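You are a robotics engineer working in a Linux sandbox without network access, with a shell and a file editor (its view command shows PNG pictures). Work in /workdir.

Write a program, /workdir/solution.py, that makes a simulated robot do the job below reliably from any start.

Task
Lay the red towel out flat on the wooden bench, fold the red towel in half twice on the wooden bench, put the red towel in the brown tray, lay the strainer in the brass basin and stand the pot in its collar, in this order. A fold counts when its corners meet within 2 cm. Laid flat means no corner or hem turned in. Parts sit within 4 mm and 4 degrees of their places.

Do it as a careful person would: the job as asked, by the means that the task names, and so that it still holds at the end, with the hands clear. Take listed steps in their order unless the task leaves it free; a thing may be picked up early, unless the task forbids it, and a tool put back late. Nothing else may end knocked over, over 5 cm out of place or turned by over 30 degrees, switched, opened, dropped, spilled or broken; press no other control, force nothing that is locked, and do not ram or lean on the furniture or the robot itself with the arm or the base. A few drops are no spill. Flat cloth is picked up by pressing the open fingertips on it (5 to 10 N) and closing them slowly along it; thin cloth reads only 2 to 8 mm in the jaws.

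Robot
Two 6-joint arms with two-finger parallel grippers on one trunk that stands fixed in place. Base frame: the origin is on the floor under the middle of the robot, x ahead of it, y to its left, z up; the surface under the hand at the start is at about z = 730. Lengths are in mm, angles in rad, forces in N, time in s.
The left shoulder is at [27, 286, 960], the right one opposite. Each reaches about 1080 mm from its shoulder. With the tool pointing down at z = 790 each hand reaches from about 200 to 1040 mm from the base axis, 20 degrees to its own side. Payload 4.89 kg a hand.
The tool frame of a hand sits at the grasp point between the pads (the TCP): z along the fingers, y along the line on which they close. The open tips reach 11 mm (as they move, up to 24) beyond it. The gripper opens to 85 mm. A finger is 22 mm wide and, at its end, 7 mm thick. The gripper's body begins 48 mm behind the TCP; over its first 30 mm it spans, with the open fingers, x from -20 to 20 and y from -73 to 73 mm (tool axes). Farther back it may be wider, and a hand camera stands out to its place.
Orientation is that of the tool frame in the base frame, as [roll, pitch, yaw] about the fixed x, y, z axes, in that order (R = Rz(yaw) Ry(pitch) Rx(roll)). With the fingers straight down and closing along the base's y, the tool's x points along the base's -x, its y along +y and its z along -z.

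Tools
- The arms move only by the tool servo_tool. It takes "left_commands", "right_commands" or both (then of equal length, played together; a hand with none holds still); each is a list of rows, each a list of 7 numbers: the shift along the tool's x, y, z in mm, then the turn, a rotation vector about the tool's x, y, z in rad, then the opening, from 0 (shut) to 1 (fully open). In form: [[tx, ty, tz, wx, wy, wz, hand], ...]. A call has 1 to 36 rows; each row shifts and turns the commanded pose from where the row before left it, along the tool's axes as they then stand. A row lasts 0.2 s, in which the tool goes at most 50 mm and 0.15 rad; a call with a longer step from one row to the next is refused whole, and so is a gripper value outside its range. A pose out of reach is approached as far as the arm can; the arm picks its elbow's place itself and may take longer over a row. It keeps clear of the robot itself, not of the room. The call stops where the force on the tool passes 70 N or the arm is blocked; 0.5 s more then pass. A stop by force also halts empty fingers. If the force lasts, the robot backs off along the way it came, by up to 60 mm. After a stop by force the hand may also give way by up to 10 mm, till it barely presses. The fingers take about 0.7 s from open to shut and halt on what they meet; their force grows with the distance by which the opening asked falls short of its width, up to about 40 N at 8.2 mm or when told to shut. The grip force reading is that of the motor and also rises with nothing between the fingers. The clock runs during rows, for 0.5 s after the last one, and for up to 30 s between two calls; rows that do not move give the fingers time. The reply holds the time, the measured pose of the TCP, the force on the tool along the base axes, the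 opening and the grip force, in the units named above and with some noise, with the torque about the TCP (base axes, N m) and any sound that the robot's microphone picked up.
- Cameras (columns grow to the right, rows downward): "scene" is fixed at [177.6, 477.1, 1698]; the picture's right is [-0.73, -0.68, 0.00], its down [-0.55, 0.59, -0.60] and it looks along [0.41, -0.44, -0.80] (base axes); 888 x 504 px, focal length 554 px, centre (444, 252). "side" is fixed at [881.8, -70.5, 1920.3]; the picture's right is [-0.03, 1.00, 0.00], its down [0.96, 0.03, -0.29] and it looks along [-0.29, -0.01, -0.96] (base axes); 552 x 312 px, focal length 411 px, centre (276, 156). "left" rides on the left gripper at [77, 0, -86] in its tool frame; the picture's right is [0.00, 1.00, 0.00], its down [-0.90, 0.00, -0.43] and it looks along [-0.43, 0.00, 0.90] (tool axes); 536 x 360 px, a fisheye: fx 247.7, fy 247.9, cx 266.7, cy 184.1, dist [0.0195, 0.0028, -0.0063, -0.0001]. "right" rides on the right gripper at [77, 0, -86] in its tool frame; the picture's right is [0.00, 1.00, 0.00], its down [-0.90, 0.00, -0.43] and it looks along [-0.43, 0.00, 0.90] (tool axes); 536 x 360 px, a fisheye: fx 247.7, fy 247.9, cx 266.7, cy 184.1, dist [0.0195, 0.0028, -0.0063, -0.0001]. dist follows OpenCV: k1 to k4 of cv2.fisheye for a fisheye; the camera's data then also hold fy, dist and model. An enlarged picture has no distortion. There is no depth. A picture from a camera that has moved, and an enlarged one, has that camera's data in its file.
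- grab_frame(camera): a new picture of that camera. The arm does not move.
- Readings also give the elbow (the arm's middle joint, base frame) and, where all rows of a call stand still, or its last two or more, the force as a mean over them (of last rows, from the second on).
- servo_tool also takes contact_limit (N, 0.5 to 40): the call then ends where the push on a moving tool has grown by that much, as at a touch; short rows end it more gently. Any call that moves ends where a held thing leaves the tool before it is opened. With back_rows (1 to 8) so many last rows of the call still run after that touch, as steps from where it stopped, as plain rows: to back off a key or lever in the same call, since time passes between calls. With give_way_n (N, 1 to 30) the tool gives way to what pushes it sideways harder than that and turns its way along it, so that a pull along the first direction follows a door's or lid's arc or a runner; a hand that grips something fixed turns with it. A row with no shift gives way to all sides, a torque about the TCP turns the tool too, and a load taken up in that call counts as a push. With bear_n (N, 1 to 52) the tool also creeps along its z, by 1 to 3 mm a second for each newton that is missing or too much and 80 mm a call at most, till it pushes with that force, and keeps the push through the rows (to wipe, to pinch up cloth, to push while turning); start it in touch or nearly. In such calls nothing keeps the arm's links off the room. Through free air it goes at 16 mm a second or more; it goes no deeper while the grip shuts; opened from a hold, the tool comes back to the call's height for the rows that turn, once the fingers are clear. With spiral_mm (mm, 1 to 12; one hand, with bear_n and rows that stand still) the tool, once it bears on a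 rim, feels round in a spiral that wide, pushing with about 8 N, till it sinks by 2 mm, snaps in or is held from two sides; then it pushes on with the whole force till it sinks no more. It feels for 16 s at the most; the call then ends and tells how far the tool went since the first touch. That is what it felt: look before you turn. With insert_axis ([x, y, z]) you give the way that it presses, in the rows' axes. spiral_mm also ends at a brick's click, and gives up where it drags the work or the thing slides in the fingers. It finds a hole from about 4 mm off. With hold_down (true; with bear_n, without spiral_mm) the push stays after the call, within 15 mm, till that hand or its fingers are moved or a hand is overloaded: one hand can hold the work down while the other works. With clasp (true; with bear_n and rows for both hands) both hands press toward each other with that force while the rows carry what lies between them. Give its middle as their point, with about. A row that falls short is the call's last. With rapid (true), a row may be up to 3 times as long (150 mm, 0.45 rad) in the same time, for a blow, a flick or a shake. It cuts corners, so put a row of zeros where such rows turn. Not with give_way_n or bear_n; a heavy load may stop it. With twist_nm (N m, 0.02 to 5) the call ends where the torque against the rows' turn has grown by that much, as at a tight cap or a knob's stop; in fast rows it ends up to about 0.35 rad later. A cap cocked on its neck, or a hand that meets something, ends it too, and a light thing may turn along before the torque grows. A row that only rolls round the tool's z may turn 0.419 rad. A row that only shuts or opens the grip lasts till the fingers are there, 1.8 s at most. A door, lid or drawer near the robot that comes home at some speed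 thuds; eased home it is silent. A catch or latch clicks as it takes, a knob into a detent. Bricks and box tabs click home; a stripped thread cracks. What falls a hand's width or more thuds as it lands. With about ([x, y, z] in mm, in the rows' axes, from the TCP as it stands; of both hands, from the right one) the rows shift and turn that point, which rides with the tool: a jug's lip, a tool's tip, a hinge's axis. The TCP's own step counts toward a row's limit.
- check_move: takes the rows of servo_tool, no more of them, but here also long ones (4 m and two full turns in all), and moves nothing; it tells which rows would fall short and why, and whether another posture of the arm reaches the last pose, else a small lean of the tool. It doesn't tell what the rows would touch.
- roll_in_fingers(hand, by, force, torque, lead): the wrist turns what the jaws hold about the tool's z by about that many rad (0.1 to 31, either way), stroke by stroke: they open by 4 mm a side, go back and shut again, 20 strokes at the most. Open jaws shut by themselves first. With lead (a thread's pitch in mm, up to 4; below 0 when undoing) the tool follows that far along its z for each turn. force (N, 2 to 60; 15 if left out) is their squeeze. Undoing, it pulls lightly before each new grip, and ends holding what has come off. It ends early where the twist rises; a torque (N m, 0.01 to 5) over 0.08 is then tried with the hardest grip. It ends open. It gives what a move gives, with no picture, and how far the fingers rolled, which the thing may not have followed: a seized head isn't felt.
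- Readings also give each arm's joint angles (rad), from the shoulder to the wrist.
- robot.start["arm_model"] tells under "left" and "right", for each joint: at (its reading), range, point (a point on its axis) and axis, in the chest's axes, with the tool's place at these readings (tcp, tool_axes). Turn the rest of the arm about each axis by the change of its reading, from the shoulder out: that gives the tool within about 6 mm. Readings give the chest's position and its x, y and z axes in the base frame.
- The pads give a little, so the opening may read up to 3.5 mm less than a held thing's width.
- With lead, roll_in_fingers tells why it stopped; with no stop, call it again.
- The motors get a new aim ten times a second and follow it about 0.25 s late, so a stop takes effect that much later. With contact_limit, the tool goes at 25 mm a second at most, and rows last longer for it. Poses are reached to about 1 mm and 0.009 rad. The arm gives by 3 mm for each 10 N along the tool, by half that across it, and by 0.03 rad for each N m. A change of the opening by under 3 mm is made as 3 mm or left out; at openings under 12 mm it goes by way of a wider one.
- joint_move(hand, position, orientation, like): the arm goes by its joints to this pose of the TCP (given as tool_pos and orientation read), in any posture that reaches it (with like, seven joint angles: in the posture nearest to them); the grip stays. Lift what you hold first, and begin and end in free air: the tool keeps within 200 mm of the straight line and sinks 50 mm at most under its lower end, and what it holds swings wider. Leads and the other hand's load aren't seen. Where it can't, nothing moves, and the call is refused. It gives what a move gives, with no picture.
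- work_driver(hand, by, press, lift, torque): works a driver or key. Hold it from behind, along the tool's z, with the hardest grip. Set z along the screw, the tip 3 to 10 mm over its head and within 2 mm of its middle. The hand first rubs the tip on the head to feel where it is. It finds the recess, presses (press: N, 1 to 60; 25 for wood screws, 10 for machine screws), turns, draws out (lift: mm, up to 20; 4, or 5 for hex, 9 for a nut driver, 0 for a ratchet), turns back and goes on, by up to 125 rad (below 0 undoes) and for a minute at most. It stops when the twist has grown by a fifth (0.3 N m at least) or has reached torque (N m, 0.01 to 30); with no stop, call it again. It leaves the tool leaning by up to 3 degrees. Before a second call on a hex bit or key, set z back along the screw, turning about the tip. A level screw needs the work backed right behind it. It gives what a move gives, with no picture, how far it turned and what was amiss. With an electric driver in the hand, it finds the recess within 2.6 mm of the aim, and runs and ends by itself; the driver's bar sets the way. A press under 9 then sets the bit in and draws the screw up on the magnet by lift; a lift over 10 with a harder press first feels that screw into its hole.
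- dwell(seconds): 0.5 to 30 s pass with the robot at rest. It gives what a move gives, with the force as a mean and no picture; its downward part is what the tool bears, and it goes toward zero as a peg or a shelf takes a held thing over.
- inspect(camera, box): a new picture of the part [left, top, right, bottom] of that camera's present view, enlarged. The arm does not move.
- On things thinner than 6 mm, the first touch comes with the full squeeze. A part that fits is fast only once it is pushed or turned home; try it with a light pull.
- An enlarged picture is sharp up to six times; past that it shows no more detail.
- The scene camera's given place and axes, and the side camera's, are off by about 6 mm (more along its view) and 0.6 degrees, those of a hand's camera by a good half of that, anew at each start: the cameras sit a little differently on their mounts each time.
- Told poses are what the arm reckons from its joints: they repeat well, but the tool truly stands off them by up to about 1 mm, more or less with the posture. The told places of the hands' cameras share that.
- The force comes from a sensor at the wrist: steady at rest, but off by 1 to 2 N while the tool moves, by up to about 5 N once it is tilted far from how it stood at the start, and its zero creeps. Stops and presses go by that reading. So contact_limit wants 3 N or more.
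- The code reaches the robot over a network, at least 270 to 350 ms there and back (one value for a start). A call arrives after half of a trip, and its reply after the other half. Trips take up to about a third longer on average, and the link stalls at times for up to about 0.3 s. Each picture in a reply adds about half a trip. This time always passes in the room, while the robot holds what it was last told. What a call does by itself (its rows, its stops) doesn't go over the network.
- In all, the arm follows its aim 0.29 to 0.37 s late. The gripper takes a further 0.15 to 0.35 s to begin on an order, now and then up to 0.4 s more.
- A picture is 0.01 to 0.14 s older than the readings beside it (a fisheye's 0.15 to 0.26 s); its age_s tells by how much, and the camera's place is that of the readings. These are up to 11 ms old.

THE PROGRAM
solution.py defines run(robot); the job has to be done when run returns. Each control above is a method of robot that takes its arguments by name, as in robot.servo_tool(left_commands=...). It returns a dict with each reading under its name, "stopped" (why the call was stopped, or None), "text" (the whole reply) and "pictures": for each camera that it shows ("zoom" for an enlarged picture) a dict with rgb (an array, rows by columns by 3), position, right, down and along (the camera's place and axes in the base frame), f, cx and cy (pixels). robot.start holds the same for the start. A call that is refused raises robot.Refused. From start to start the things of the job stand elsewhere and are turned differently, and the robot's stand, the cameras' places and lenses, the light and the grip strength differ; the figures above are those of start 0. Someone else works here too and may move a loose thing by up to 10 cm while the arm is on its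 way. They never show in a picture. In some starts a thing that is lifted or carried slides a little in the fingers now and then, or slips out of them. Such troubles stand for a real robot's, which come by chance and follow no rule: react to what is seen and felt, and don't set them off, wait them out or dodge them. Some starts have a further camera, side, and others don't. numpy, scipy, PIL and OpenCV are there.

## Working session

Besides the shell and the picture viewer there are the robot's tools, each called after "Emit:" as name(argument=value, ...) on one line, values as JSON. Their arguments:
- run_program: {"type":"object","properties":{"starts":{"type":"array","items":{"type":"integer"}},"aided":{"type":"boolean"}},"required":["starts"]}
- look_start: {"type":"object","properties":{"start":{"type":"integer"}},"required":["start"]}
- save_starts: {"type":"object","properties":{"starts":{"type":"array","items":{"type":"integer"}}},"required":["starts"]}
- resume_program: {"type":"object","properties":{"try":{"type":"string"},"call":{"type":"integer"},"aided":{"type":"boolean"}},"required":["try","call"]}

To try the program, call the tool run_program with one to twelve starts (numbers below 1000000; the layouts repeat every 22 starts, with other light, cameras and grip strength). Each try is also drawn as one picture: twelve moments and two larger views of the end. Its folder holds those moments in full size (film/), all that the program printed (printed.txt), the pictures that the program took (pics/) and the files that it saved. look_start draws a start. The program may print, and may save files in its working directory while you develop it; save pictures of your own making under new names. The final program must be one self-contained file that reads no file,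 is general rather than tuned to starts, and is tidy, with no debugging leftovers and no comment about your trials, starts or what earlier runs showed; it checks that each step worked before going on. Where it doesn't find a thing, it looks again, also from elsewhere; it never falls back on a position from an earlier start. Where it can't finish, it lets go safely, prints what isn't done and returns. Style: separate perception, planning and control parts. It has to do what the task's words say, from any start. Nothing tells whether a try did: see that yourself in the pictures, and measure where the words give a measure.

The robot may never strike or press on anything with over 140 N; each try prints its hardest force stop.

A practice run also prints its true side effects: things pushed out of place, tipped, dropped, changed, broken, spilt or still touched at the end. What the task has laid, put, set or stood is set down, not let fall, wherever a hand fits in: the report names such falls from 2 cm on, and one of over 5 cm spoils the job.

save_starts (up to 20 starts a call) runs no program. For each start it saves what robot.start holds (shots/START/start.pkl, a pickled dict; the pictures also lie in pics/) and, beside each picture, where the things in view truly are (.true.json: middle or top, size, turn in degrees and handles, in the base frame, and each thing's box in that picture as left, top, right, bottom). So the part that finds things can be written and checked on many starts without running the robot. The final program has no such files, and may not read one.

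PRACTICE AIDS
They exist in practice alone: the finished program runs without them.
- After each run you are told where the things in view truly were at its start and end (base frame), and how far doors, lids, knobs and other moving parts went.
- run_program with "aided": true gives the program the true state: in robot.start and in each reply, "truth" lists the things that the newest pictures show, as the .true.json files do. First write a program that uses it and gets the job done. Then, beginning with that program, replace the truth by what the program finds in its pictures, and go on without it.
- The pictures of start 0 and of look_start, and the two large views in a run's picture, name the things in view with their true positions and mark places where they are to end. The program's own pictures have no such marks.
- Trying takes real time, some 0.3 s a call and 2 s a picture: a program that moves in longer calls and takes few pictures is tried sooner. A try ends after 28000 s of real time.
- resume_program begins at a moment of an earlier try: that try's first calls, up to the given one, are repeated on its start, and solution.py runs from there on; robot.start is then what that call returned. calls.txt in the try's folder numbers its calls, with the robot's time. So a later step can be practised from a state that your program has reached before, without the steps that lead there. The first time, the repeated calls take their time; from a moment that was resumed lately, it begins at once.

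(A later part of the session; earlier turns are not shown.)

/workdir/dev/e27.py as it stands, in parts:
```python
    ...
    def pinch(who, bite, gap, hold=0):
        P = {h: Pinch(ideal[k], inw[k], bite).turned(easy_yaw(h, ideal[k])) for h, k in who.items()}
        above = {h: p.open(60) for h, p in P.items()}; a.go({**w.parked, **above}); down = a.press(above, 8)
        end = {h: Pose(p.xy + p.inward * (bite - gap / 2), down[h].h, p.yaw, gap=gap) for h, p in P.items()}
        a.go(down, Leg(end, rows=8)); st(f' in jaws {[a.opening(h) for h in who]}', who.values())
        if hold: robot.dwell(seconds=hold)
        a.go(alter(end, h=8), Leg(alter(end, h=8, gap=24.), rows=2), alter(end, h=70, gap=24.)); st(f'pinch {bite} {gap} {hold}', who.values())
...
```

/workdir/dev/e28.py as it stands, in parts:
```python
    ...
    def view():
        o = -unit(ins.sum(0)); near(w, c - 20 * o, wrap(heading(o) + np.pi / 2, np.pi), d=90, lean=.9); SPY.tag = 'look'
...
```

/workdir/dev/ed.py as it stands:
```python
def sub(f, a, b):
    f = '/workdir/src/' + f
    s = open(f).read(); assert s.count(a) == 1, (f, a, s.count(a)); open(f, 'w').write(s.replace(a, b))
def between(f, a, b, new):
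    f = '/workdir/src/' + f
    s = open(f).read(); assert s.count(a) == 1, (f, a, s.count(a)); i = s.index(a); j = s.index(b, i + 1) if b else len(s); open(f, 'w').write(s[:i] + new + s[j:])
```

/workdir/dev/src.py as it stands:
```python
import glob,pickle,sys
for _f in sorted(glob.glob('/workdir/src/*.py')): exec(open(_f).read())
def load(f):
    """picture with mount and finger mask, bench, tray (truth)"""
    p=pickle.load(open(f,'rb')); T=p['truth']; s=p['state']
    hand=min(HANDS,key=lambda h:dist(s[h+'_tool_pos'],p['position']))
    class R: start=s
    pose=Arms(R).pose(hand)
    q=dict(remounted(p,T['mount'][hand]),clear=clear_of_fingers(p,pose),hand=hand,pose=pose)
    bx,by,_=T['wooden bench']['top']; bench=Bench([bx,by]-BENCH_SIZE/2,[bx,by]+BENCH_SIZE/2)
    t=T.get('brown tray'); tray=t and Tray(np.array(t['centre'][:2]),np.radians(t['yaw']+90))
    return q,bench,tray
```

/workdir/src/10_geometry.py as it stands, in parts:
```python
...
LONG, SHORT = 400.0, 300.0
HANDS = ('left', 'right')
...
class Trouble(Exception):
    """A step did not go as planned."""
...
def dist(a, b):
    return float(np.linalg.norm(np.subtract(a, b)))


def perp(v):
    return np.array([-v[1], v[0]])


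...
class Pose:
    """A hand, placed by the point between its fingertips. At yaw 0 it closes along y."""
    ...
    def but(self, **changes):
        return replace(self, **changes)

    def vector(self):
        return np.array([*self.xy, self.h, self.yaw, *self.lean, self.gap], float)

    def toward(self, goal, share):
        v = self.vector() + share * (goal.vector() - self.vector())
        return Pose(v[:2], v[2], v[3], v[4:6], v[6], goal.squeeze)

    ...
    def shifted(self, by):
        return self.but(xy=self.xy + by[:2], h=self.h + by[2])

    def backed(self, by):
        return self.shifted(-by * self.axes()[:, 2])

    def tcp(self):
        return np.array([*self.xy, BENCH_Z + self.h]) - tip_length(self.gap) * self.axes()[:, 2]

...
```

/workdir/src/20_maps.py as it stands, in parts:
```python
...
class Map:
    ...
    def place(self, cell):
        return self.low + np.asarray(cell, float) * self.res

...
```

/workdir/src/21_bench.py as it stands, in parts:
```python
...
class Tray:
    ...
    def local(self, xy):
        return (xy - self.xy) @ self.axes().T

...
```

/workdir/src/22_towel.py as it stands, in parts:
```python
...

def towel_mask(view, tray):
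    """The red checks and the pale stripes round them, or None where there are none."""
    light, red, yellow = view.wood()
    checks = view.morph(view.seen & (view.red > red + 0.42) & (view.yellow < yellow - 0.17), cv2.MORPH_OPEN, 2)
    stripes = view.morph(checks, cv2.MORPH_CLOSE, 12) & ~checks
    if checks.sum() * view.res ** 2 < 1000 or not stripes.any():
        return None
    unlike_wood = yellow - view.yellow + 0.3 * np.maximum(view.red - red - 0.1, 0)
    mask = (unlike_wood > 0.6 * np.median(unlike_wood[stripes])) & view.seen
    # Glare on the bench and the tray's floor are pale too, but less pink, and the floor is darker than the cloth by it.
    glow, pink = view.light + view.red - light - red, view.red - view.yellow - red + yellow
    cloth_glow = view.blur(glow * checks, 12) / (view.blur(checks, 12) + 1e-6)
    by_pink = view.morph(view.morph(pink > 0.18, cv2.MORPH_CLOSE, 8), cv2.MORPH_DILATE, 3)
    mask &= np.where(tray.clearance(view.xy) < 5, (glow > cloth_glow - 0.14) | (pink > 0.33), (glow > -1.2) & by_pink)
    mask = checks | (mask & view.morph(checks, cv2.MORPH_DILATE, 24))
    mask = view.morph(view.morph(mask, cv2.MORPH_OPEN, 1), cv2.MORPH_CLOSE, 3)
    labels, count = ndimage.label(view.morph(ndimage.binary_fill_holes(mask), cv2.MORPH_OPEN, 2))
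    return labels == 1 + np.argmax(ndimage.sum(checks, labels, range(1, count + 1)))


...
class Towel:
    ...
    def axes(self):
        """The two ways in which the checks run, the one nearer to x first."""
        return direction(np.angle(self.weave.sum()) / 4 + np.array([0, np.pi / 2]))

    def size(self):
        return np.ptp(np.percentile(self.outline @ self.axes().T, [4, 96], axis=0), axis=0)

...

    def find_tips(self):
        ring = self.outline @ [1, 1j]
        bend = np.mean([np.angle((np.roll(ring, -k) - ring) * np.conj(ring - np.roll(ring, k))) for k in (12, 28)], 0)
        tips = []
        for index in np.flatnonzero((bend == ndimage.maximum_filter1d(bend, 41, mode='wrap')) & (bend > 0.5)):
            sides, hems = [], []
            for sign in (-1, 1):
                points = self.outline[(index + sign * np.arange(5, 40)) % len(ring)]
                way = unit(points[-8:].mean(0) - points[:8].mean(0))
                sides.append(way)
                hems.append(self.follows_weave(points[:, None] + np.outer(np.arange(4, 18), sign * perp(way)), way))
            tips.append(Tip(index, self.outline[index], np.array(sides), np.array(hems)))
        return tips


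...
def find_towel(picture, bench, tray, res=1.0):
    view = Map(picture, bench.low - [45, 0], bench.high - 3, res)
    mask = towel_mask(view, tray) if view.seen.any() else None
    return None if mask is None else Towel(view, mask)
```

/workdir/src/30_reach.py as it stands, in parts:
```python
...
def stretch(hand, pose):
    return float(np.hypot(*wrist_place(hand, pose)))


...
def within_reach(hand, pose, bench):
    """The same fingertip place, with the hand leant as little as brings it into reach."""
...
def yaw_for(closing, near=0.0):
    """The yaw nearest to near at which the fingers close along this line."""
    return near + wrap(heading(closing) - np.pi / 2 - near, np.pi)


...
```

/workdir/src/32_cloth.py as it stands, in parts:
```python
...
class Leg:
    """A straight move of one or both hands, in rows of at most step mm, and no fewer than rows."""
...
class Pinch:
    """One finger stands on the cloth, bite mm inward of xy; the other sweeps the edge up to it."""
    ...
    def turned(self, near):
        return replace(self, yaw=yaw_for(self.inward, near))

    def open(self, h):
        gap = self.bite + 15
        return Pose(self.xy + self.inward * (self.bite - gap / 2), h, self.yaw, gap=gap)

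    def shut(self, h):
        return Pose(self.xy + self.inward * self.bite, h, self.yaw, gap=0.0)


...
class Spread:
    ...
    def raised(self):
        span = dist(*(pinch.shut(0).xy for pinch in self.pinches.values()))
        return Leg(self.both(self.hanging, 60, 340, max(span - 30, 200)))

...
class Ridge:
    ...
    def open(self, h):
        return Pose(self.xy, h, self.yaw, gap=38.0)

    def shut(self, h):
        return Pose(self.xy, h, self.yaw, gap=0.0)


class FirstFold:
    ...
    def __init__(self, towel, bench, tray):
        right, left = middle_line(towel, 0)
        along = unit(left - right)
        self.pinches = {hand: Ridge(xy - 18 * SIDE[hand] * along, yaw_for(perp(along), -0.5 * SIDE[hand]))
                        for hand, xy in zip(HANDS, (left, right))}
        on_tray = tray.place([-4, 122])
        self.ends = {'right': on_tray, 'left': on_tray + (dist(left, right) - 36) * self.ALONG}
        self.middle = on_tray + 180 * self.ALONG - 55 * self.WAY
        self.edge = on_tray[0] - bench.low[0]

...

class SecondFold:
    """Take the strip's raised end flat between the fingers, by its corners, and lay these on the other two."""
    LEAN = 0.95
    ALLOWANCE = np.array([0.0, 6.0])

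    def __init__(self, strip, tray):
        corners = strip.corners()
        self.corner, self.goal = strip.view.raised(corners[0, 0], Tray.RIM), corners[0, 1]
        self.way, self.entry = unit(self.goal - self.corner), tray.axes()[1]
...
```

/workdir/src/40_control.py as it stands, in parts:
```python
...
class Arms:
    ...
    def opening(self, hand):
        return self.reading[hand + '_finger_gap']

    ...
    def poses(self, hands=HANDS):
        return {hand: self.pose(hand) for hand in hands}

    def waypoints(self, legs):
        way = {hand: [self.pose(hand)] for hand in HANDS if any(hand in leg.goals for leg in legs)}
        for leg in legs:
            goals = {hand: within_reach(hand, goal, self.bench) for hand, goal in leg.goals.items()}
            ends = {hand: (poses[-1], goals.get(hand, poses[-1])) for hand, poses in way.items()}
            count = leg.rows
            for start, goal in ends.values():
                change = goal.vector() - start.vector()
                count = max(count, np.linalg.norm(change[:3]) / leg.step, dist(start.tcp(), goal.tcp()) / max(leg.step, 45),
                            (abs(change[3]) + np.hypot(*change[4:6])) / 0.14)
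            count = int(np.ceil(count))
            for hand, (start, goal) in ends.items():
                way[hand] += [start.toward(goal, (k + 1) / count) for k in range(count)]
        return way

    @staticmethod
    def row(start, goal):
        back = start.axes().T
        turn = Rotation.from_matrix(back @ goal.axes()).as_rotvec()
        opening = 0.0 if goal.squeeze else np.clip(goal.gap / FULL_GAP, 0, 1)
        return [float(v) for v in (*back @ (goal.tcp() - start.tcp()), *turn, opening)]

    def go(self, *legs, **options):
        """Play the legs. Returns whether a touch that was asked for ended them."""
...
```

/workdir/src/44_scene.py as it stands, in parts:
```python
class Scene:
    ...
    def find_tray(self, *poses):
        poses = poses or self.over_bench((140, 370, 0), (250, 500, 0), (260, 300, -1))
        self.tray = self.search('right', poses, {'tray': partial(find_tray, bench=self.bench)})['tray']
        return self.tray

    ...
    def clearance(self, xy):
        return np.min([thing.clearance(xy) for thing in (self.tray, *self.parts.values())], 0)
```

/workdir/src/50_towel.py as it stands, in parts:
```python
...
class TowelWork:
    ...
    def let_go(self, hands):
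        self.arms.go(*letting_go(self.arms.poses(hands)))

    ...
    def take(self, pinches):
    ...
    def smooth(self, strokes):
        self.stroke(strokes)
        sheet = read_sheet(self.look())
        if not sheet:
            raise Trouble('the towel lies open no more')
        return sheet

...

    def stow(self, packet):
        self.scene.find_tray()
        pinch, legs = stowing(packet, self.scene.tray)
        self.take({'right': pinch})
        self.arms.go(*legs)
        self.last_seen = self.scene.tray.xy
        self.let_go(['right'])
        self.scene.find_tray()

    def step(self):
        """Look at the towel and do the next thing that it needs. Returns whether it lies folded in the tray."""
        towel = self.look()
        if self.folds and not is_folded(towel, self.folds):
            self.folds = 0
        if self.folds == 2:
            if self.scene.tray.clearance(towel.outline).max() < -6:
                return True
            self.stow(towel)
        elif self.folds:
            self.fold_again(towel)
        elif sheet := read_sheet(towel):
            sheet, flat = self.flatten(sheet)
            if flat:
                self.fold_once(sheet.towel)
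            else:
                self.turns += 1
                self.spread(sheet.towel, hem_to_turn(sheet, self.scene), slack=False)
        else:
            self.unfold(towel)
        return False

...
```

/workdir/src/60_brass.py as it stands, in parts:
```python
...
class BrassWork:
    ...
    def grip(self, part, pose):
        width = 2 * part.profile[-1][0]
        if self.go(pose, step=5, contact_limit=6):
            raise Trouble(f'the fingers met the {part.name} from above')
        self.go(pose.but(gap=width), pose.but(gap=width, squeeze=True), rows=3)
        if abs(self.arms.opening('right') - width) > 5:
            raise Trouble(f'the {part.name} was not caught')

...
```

View /workdir/dev/m.png

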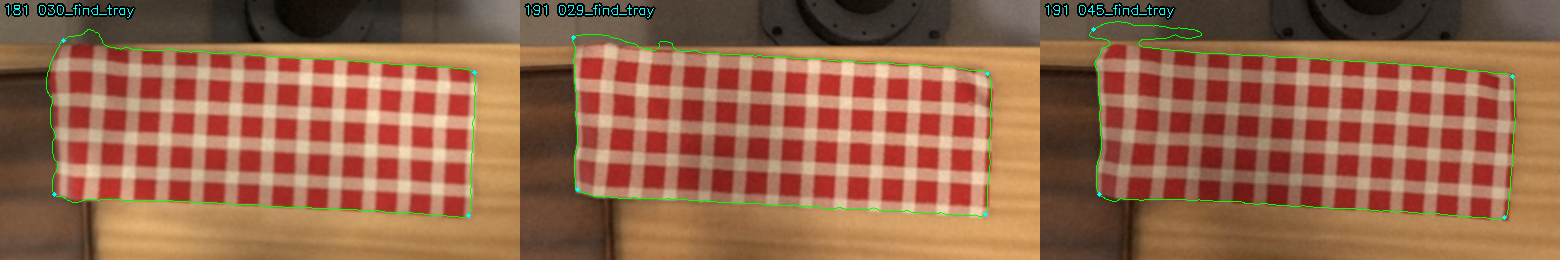

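```bash
cd /workdir; rm -rf src_bak5; cp -r src src_bak5; cat > /tmp/old.py <<'E'
exec(open('/workdir/dev/src.py').read())
for l in open('/workdir/dev/folded.txt'):
    n,f=l.split()
    if n=='1':
        q,b,tr=load(f); t=find_towel(q,b,tr); p=SecondFold(t,tr); print(f[-24:-14],(p.end.xy-p.held.xy).round(),p.possible,p.hand,t.size().round())
E
python3 /tmp/old.py > /tmp/o1.txt
python3 - <<'E'
exec(open('dev/ed.py').read())
f='src/22_towel.py'
sub(f,"def towel_mask(view, tray):","def towel_mask(view, bench, tray):")
sub(f,"""    # Glare on the bench and the tray's floor are pale too, but less pink, and the floor is darker than the cloth by it.""",
"""    # Glare on the bench, the tray and the floor are pale too, but less pink, and the last two darker than the cloth.""")
sub(f,"""    mask &= np.where(tray.clearance(view.xy) < 5, (glow""","""    off_wood = (tray.clearance(view.xy) < 5) | (view.xy[..., 0] < bench.low[0] + 8)
    mask &= np.where(off_wood, (glow""")
sub(f,"towel_mask(view, tray) if","towel_mask(view, bench, tray) if")
sub(f,"""    def find_tips(self):""","""    def ends(self, xy, way):
        \"\"\"Where the line through xy along way enters the towel and where it leaves it.\"\"\"
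        along = ((self.outline - xy) @ way)[abs((self.outline - xy) @ perp(way)) < 25]
        if len(along) < 60:
            raise Trouble('the towel is not where it should be')
        return [xy + way * np.median(along[side * (along - along.mean()) > 0]) for side in (-1, 1)]

    def find_tips(self):""")
f='src/32_cloth.py'
s=open(f).read(); s=s[:s.index('class SecondFold:')]
s+='''class RimGrip:
    """From within the tray, take cloth that juts over its left rim flat between the fingers."""
    LEAN = 0.95

    def __init__(self, tray, x):
        self.tray, self.x = tray, x
        self.ready, self.held = self.jaws(75, 11.5), self.jaws(131, 28, 0.0)

    def jaws(self, y, h, gap=36.0, lean=LEAN):
        """The leaning hand, placed by the tip of its lower pad."""
        xy = self.tray.place([self.x, y + gap / 2 * np.cos(lean)])
        return Pose(xy, h + gap / 2 * np.sin(lean), self.tray.yaw, lean * self.tray.axes()[1], gap)

    def legs(self, hand):
        return [Leg({hand: self.ready}, step=8), Leg({hand: self.jaws(121, 11.5)}, step=10),
                Leg({hand: self.jaws(128, 21)}, step=5), Leg({hand: self.held}, rows=6), Leg({hand: self.held}, rows=2)]


class SecondFold:
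    """Take the strip's raised end by its corners, and lay these on the other two."""
    ALLOWANCE = 10.0

    def __init__(self, strip, tray):
        self.grip, self.way = RimGrip(tray, -79), strip.axes()[1]
        held = self.grip.held
        right, left = strip.ends(held.xy, self.way)
        right = strip.view.raised(right, Tray.RIM)
        self.possible = 88 < tray.local(right)[1] < 122 and 5 < (held.xy - strip.middle) @ perp(self.way) < 55
        self.end = Pose(left + right - held.xy + self.ALLOWANCE * self.way, 22, yaw_for(self.way), -RimGrip.LEAN * self.way, 0.0)
        self.middle = strip.middle + LONG / 4 * self.way
        self.hand = min(HANDS, key=lambda hand: max(stretch(hand, pose) for pose in (held, self.end)))

    def taking(self):
        above = [Leg({self.hand: self.grip.ready.shifted([0, 0, up])}, step) for up, step in ((90, 44), (12, 30))]
        return above + self.grip.legs(self.hand)

    def turning(self):
        """An arc that ends to one side of the goal; the last bit then draws the upper half out smooth."""
        aside, legs = self.end.but(xy=self.end.xy - 30 * perp(self.way) - 3 * self.way), []
        for share in np.linspace(0.05, 1, 20):
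            pose = self.grip.held.toward(aside, 0.3 - 0.3 * np.cos(np.pi * share) + 0.4 * share)
            lean = RimGrip.LEAN * np.clip(1.6 - 3.2 * share, -1, 1) * self.way
            legs.append(Leg({self.hand: pose.but(h=pose.h + 135 * np.sin(np.pi * share), lean=lean)}))
        return [*legs, Leg({self.hand: self.end}, step=8)]


class Stowing:
    """A pinch takes the folded towel's spine unevenly, and a pull on it would shift the layers. So it only lifts the
    spine onto the rim, while the left fingertips press the layers together. There the spine is taken flat."""
    BITE = 34.0

    def __init__(self, packet, tray):
        self.tray, self.grip, self.way = tray, RimGrip(tray, -5), packet.axes()[1]
        spine, tail = packet.ends(packet.middle + 7 * perp(self.way), self.way)
        self.pinch = Pinch(spine + 4 * self.way, self.way, self.BITE).turned(0.0)
        self.pressing = Pose(tail - 45 * self.way, 3.5, self.pinch.yaw, -0.7 * self.way, 0.0)
        self.length = dist(spine, self.pressing.xy)

    def left(self, spine_y):
        return self.pressing.but(xy=self.tray.place([self.grip.x, spine_y + self.length]))

    def both(self, spine_y, h):
        return {'left': self.left(spine_y), 'right': self.grip.jaws(spine_y + self.BITE + 8, h, 0.0)}

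    def onto_rim(self):
        """The spine goes too far at first; drawing it back takes the slack out of the lower layers."""
        jaws = self.grip.jaws
        return [Leg({'right': self.pinch.shut(14).but(lean=0.7 * self.way), 'left': self.pressing.backed(120)}),
                Leg({'left': self.pressing.but(h=30)}, step=30), Leg({'left': self.pressing}, step=6),
                Leg(self.both(170, 42), step=18), Leg(self.both(78, 42), step=18), Leg(self.both(68, 32), step=8),
                Leg({'right': jaws(110, 32)}, rows=5), Leg({'right': jaws(85, 24)}, step=6), Leg({'right': jaws(55, 16)}, step=10),
                Leg({'left': self.left(106)}, step=6), *self.grip.legs('right'), Leg({'left': self.left(106).but(h=80)})]

    def into_tray(self):
        return [Leg({'right': self.grip.jaws(y, h, 0.0, lean)}, step=15)
                for y, h, lean in ((80, 36, RimGrip.LEAN), (-10, 36, 0.6), (-70, 36, 0.4), (-88, 15, 0.4))]


'''
open(f,'w').write(s)
sub(f,"tray.place([-4, 122])","tray.place([4, 122])")
f='src/50_towel.py'
between(f,"    def stow(self, packet):","    def step(self):",'''    def stow(self, packet):
        plan = Stowing(packet, self.scene.find_tray())
        self.take({'right': plan.pinch})
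        self.arms.go(*plan.onto_rim())
        if self.arms.opening('right') <= 1:
            raise Trouble('the cloth was not caught')
        self.arms.go(*plan.into_tray())
        self.last_seen = self.scene.tray.xy
        self.let_go(['right'])
        self.scene.find_tray()

''')
f='src/40_control.py'
between(f,"    def waypoints(self, legs):","    @staticmethod",'''    def waypoints(self, legs):
        """A pose for each row, for each hand that moves."""
        way = {hand: [self.pose(hand)] for hand in HANDS if any(hand in leg.goals for leg in legs)}
        for leg in legs:
            goals = {hand: within_reach(hand, goal, self.bench) for hand, goal in leg.goals.items()}
            ends = {hand: (poses[-1], goals.get(hand, poses[-1])) for hand, poses in way.items()}
            count = leg.rows
            for start, goal in ends.values():
                change = goal.vector() - start.vector()
                count = max(count, np.linalg.norm(change[:3]) / leg.step, dist(start.tcp(), goal.tcp()) / max(leg.step, 45),
                            (abs(change[3]) + np.hypot(*change[4:6])) / 0.14)
            count = int(np.ceil(count))
            for hand, (start, goal) in ends.items():
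                way[hand] += [start.toward(goal, (k + 1) / count) for k in range(count)]
        return way

''')
E
cat dev/ed.py; python3 /tmp/old.py > /tmp/o2.txt; paste /tmp/o1.txt /tmp/o2.txt | cut -c1-130; grep -c "def step" src/50_towel.py; grep -c staticmethod src/40_control.py
```

```text
def sub(f, a, b):
    f = '/workdir/src/' + f
    s = open(f).read(); assert s.count(a) == 1, (f, a, s.count(a)); open(f, 'w').write(s.replace(a, b))
def between(f, a, b, new):
    f = '/workdir/src/' + f
    s = open(f).read(); assert s.count(a) == 1, (f, a, s.count(a)); i = s.index(a); j = s.index(b, i + 1) if b else len(s); open(f, 'w').write(s[:i] + new + s[j:])
rt176/p021 [ 29. 368.] True right [158. 426.]	rt176/p021 [ 29. 368.] True right [158. 426.]
rt177/p019 [ 20. 346.] True right [151. 411.]	rt177/p019 [ 20. 346.] True right [151. 411.]
rt177/p032 [ 19. 334.] True right [152. 415.]	rt177/p032 [ 19. 334.] True right [152. 415.]
rt180/p041 [ 21. 367.] True left [153. 423.]	rt180/p041 [ 21. 367.] True left [153. 423.]
rt181/p030 [ 26. 386.] False right [158. 423.]	rt181/p030 [ 26. 386.] False right [158. 423.]
rt186/p026 [ 17. 376.] True right [154. 421.]	rt186/p026 [ 17. 376.] True right [154. 421.]
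rt187/p019 [ 20. 369.] True right [151. 419.]	rt187/p019 [ 20. 369.] True right [151. 419.]
rt188/p024 [ 20. 365.] True right [152. 418.]	rt188/p024 [ 20. 365.] True right [152. 418.]
rt190/p030 [ 22. 356.] True right [154. 417.]	rt190/p030 [ 22. 356.] True right [154. 417.]
rt190/p044 [ 21. 350.] True right [152. 421.]	rt190/p044 [ 21. 350.] True right [152. 421.]
rt191/p029 [ 29. 369.] True right [158. 420.]	rt191/p029 [ 29. 369.] True right [158. 420.]
rt191/p045 [ 36. 351.] True right [173. 419.]	rt191/p045 [ 36. 351.] True right [173. 419.]
rt195/p034 [ 26. 347.] True right [160. 421.]	rt195/p034 [ 26. 347.] True right [160. 421.]
rt197/p036 [ 26. 372.] True right [158. 422.]	rt197/p036 [ 26. 372.] True right [158. 422.]
1
1Traceback (most recent call last):
  File "<stdin>", line 3, in <module>
  File "<string>", line 3, in sub
FileNotFoundError: [Errno 2] No such file or directory: '/workdir/src/src/22_towel.py'
```

```bash
cd /workdir && wc -l src/* && cat dev/ed.py && cat src/10_geometry.py src/20_maps.py src/21_bench.py
```

```text
  118 src/10_geometry.py
  105 src/20_maps.py
   68 src/21_bench.py
  228 src/22_towel.py
  168 src/24_brass.py
   86 src/30_reach.py
  290 src/32_cloth.py
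   85 src/34_stack.py
   91 src/40_control.py
   32 src/42_eyes.py
   51 src/44_scene.py
  203 src/50_towel.py
  155 src/60_brass.py
   19 src/70_run.py
 1699 total
def sub(f, a, b):
    f = '/workdir/src/' + f
    s = open(f).read(); assert s.count(a) == 1, (f, a, s.count(a)); open(f, 'w').write(s.replace(a, b))
def between(f, a, b, new):
    f = '/workdir/src/' + f
    s = open(f).read(); assert s.count(a) == 1, (f, a, s.count(a)); i = s.index(a); j = s.index(b, i + 1) if b else len(s); open(f, 'w').write(s[:i] + new + s[j:])
"""Lay the towel flat, fold it twice, put it in the tray, then stack the basin, strainer and pot.

The parts, in order: geometry, perception, planning, control, the job.
Lengths are in mm and angles in rad; a height named h is counted from the bench top.
"""
from dataclasses import dataclass, replace
from functools import partial
from itertools import combinations, permutations, product

import cv2
import numpy as np
from scipy import ndimage, optimize
from scipy.spatial.transform import Rotation

BENCH_Z = 730.0
BENCH_SIZE = np.array([820.0, 1220.0])
LONG, SHORT = 400.0, 300.0

HANDS = ('left', 'right')
SIDE = {'left': 1, 'right': -1}
OTHER = {'left': 'right', 'right': 'left'}
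FULL_GAP = 85.0
CAMERA_IN_TOOL = np.array([77.0, 0.0, -86.0])
TOOL_DOWN = np.diag([-1.0, 1.0, -1.0])


class Trouble(Exception):
    """A step did not go as planned."""


# ---------------------------------------------------------------------------
# Geometry
# ---------------------------------------------------------------------------

def unit(v):
    v = np.asarray(v, float)
    return v / np.maximum(np.linalg.norm(v, axis=-1, keepdims=True), 1e-9)


def dist(a, b):
    return float(np.linalg.norm(np.subtract(a, b)))


def perp(v):
    return np.array([-v[1], v[0]])


def heading(v):
    return float(np.arctan2(v[1], v[0]))


def direction(angle):
    return np.stack([np.cos(angle), np.sin(angle)], -1)


def wrap(angle, period=2 * np.pi):
    return (angle + period / 2) % period - period / 2


def facing(v, toward):
    """v or its opposite, whichever agrees with toward."""
    return v if v @ toward >= 0 else -v


def swing(lean):
    """The rotation that swings a hanging axis toward the level vector lean, by its length."""
    return Rotation.from_rotvec([lean[1], -lean[0], 0]).as_matrix()


def tip_length(gap):
    """How far the fingertips reach beyond the tool's centre point at this opening."""
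    return float(np.interp(gap, [20, 30, 40, 50, 60, 70, 85], [24, 23.2, 22.3, 20.8, 18.7, 16.1, 10.8]))


@dataclass(frozen=True)
class Pose:
    """A hand, placed by the point between its fingertips. At yaw 0 it closes along y."""
    xy: np.ndarray
    h: float
    yaw: float = 0.0
    lean: tuple = (0.0, 0.0)
    gap: float = FULL_GAP
    squeeze: bool = False

    def but(self, **changes):
        return replace(self, **changes)

    def vector(self):
        return np.array([*self.xy, self.h, self.yaw, *self.lean, self.gap], float)

    def toward(self, goal, share):
        v = self.vector() + share * (goal.vector() - self.vector())
        return Pose(v[:2], v[2], v[3], v[4:6], v[6], goal.squeeze)

    def axes(self):
        return swing(self.lean) @ Rotation.from_euler('z', self.yaw).as_matrix() @ TOOL_DOWN

    def with_axes(self, axes):
        lean = unit(axes[:2, 2]) * np.arccos(np.clip(-axes[2, 2], -1, 1))
        yaw = heading((swing(-lean) @ axes @ TOOL_DOWN)[:2, 0])
        return self.but(yaw=self.yaw + wrap(yaw - self.yaw), lean=lean)

    def tipped(self, lean):
        return self.with_axes(swing(lean) @ self.axes())

    def shifted(self, by):
        return self.but(xy=self.xy + by[:2], h=self.h + by[2])

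    def backed(self, by):
        return self.shifted(-by * self.axes()[:, 2])

    def tcp(self):
        return np.array([*self.xy, BENCH_Z + self.h]) - tip_length(self.gap) * self.axes()[:, 2]

    def camera(self):
        return self.tcp() + self.axes() @ CAMERA_IN_TOOL


# ---------------------------------------------------------------------------
# Perception: pictures and maps
# ---------------------------------------------------------------------------

def project(picture, points):
    """Column and row of base-frame points in a picture."""
    ray = np.asarray(points, float) - picture['position']
    x, y, z = (ray @ picture[axis] for axis in ('right', 'down', 'along'))
    if picture.get('model') == 'fisheye':
        radius = np.hypot(x, y) + 1e-9
        angle = np.arctan2(radius, z)
        scale = angle * np.polyval([*picture['dist'][::-1], 1], np.minimum(angle, 1.5) ** 2) / radius
    else:
        scale = 1 / np.maximum(z, 1e-3)
    return np.stack([picture['cx'] + picture['f'] * scale * x,
                     picture['cy'] + picture.get('fy', picture['f']) * scale * y], -1)


def remounted(picture, mount):
    """The picture with its camera shifted and turned, both in the camera's own axes."""
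    axes = np.array([picture['right'], picture['down'], picture['along']]).T
    right, down, along = (axes @ Rotation.from_rotvec(mount[3:]).as_matrix()).T
    return dict(picture, position=picture['position'] + axes @ mount[:3], right=right, down=down, along=along)


def clear_of_fingers(picture, pose):
    """The pixels of a hand camera's picture that its own gripper does not hide."""
    clear = np.ones(picture['rgb'].shape[:2], np.uint8)
    pad, tip = pose.gap / 2, tip_length(pose.gap)
    for box in (((-14, pad - 3, tip + 3), (14, pad + 11, tip - 22)),
                ((-16, pad - 3, tip - 16), (16, pad + 20, tip - 45)),
                ((-23, pad - 9, tip - 38), (23, pad + 36, -45)),
                ((-23, 0, -45), (23, 75, -60))):
        points = np.stack(np.meshgrid(*np.linspace(*box, 4).T), -1).reshape(-1, 3)
        for side in (1, -1):
            pixels = project(picture, pose.tcp() + points * [1, side, 1] @ pose.axes().T)
            cv2.fillConvexPoly(clear, cv2.convexHull(np.clip(pixels, -2e4, 2e4).astype(np.int32)), 0)
    return clear


def sees(picture, pixels):
    clear = picture.get('clear', np.ones(picture['rgb'].shape[:2], np.uint8))
    return ndimage.map_coordinates(clear, np.moveaxis(pixels[..., ::-1], -1, 0), order=0) > 0


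def circle(xy, radius, h=0.0, count=16):
    return at_height(xy + radius * direction(np.linspace(0, 2 * np.pi, count, endpoint=False)), h)


def at_height(xy, h):
    xy = np.asarray(xy, float)
    return np.concatenate([xy, np.full_like(xy[..., :1], BENCH_Z + h)], -1)


def colour_layers(rgb, blur=1.0):
    """Brightness, redness and yellowness as logarithms, so that the light only shifts them."""
    log = np.log(cv2.GaussianBlur(rgb.astype(np.float32), (0, 0), blur) + 4)
    return log[..., 1], log[..., 0] - log[..., 1], log[..., 1] - log[..., 2]


class Map:
    """A picture redrawn as a level plane at height h: rows run along x, columns along y."""

    def __init__(self, picture, low, high, res=1.0, h=2.0):
        self.low, self.res, self.h, self.eye = np.array(low, float), res, h, np.array(picture['position'])
        self.xy = np.stack(np.meshgrid(*(np.arange(a, b, res) for a, b in zip(low, high)), indexing='ij'), -1)
        pixel = project(picture, at_height(self.xy, h)).astype(np.float32)
        self.seen = sees(picture, pixel)
        self.rgb = cv2.remap(picture['rgb'], pixel, None, cv2.INTER_LINEAR, borderMode=cv2.BORDER_REPLICATE)
        self.light, self.red, self.yellow = colour_layers(self.rgb)

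    def place(self, cell):
        return self.low + np.asarray(cell, float) * self.res

    def raised(self, xy, h):
        """Where a point of the map truly is if it lies at this height."""
        return xy + (self.eye[:2] - xy) * (h - self.h) / (self.eye[2] - BENCH_Z - self.h)

    def sample(self, layer, xy):
        cell = np.moveaxis((np.asarray(xy) - self.low) / self.res, -1, 0)
        return ndimage.map_coordinates(layer, cell, order=1, mode='nearest')

    def morph(self, mask, operation, radius):
        size = 2 * int(round(radius / self.res)) + 1
        disc = cv2.getStructuringElement(cv2.MORPH_ELLIPSE, (size, size))
        return cv2.morphologyEx(mask.astype(np.uint8), operation, disc) > 0

    def blur(self, layer, radius):
        return cv2.GaussianBlur(layer.astype(np.float32), (0, 0), radius / self.res)

    def wood(self):
        """Brightness, redness and yellowness of the bench top, which fills most of the map."""
        bare = self.seen & (self.yellow > np.percentile(self.yellow[self.seen], 75) - 0.1)
        return [np.median(layer[bare]) for layer in (self.light, self.red, self.yellow)]

    def best_match(self, mask, clearance):
        """How well, up to 1, and where a shape fits the mask. clearance tells how far points are outside it."""
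        steps = np.arange(-200, 201, self.res)
        outside = clearance(np.stack(np.meshgrid(steps, steps, indexing='ij'), -1))
        body, rim, round_it = outside < 0, abs(outside + 6) < 6, abs(outside - 7) < 6
        kernel = 0.25 * body / body.sum() + 0.25 * rim / rim.sum() - 0.5 * round_it / round_it.sum()
        score = cv2.filter2D((2 * mask.astype(np.float32) - 1) * self.seen, -1, kernel, borderType=cv2.BORDER_CONSTANT)
        return score.max(), self.place(np.unravel_index(np.argmax(score), score.shape))


# ---------------------------------------------------------------------------
# Perception: the bench and the tray
# ---------------------------------------------------------------------------

@dataclass
class Bench:
    low: np.ndarray
    high: np.ndarray


def find_bench(picture):
    """The bench by its near left corner: wood within it, floor beyond. None if that is not in view."""
    view = Map(picture, picture['position'][:2] - 400, picture['position'][:2] + 400, res=4.0, h=0.0)
    warmth = view.red + view.yellow + 0.3 * view.light
    levels = np.percentile(warmth[view.seen], [15, 90])
    wood = np.sign(warmth - levels.mean()) * view.seen
    within = np.cumsum(np.cumsum(wood[::-1], 0)[::-1], 1)
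    cell = np.unravel_index(np.argmax(within), within.shape)
    if 2 * within[cell] - wood.sum() < 0.6 * view.seen.sum() or not 5 < min(cell) <= max(cell) < len(wood) - 5:
        return None
    low = view.place(cell) + [10, -10 - BENCH_SIZE[1]]
    return Bench(low, low + BENCH_SIZE)


@dataclass
class Tray:
    xy: np.ndarray
    yaw: float
    SIZE = np.array([222.0, 282.0])
    RIM, FLOOR = 22.0, 5.0

    def axes(self):
        return direction(self.yaw + np.array([0, np.pi / 2]))

    def place(self, local):
        return self.xy + np.asarray(local) @ self.axes()

    def local(self, xy):
        return (xy - self.xy) @ self.axes().T

    def clearance(self, xy):
        """How far these points are outside the tray."""
        return (abs(self.local(xy)) - self.SIZE / 2).max(-1)

    def outline(self, margin):
        corners = (self.SIZE / 2 + margin) * [[-1, -1], [-1, 1], [1, 1], [1, -1]]
        return self.place(np.vstack([np.linspace(corners[k - 1], corners[k], 50)[4:-4] for k in range(4)]))


def find_tray(picture, bench):
    """The tray as a dark oblong, then exactly by the edge of its still darker rim."""
    view = Map(picture, bench.low - 30, bench.high, res=2.0, h=Tray.RIM)
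    light, _, yellow = view.wood()
    dark = (light - view.light) + 3 * (yellow - view.yellow) > 0.9
    matches = {yaw: view.best_match(dark, Tray(np.zeros(2), yaw).clearance) for yaw in np.arange(-0.8, 0.8, 0.02)}
    yaw = max(matches, key=lambda yaw: matches[yaw][0])
    score, xy = matches[yaw]
    if score < 0.5:
        return None

    def edge(state):
        inner, outer = (view.sample(view.light, Tray(state[:2], state[2]).outline(margin)) for margin in (-3, 3))
        return np.mean(inner - outer)

    best = optimize.brute(edge, np.c_[[*xy, yaw]] + np.outer([12, 12, 0.05], [-1, 1]), Ns=11)
    return Tray(best[:2], best[2])
```

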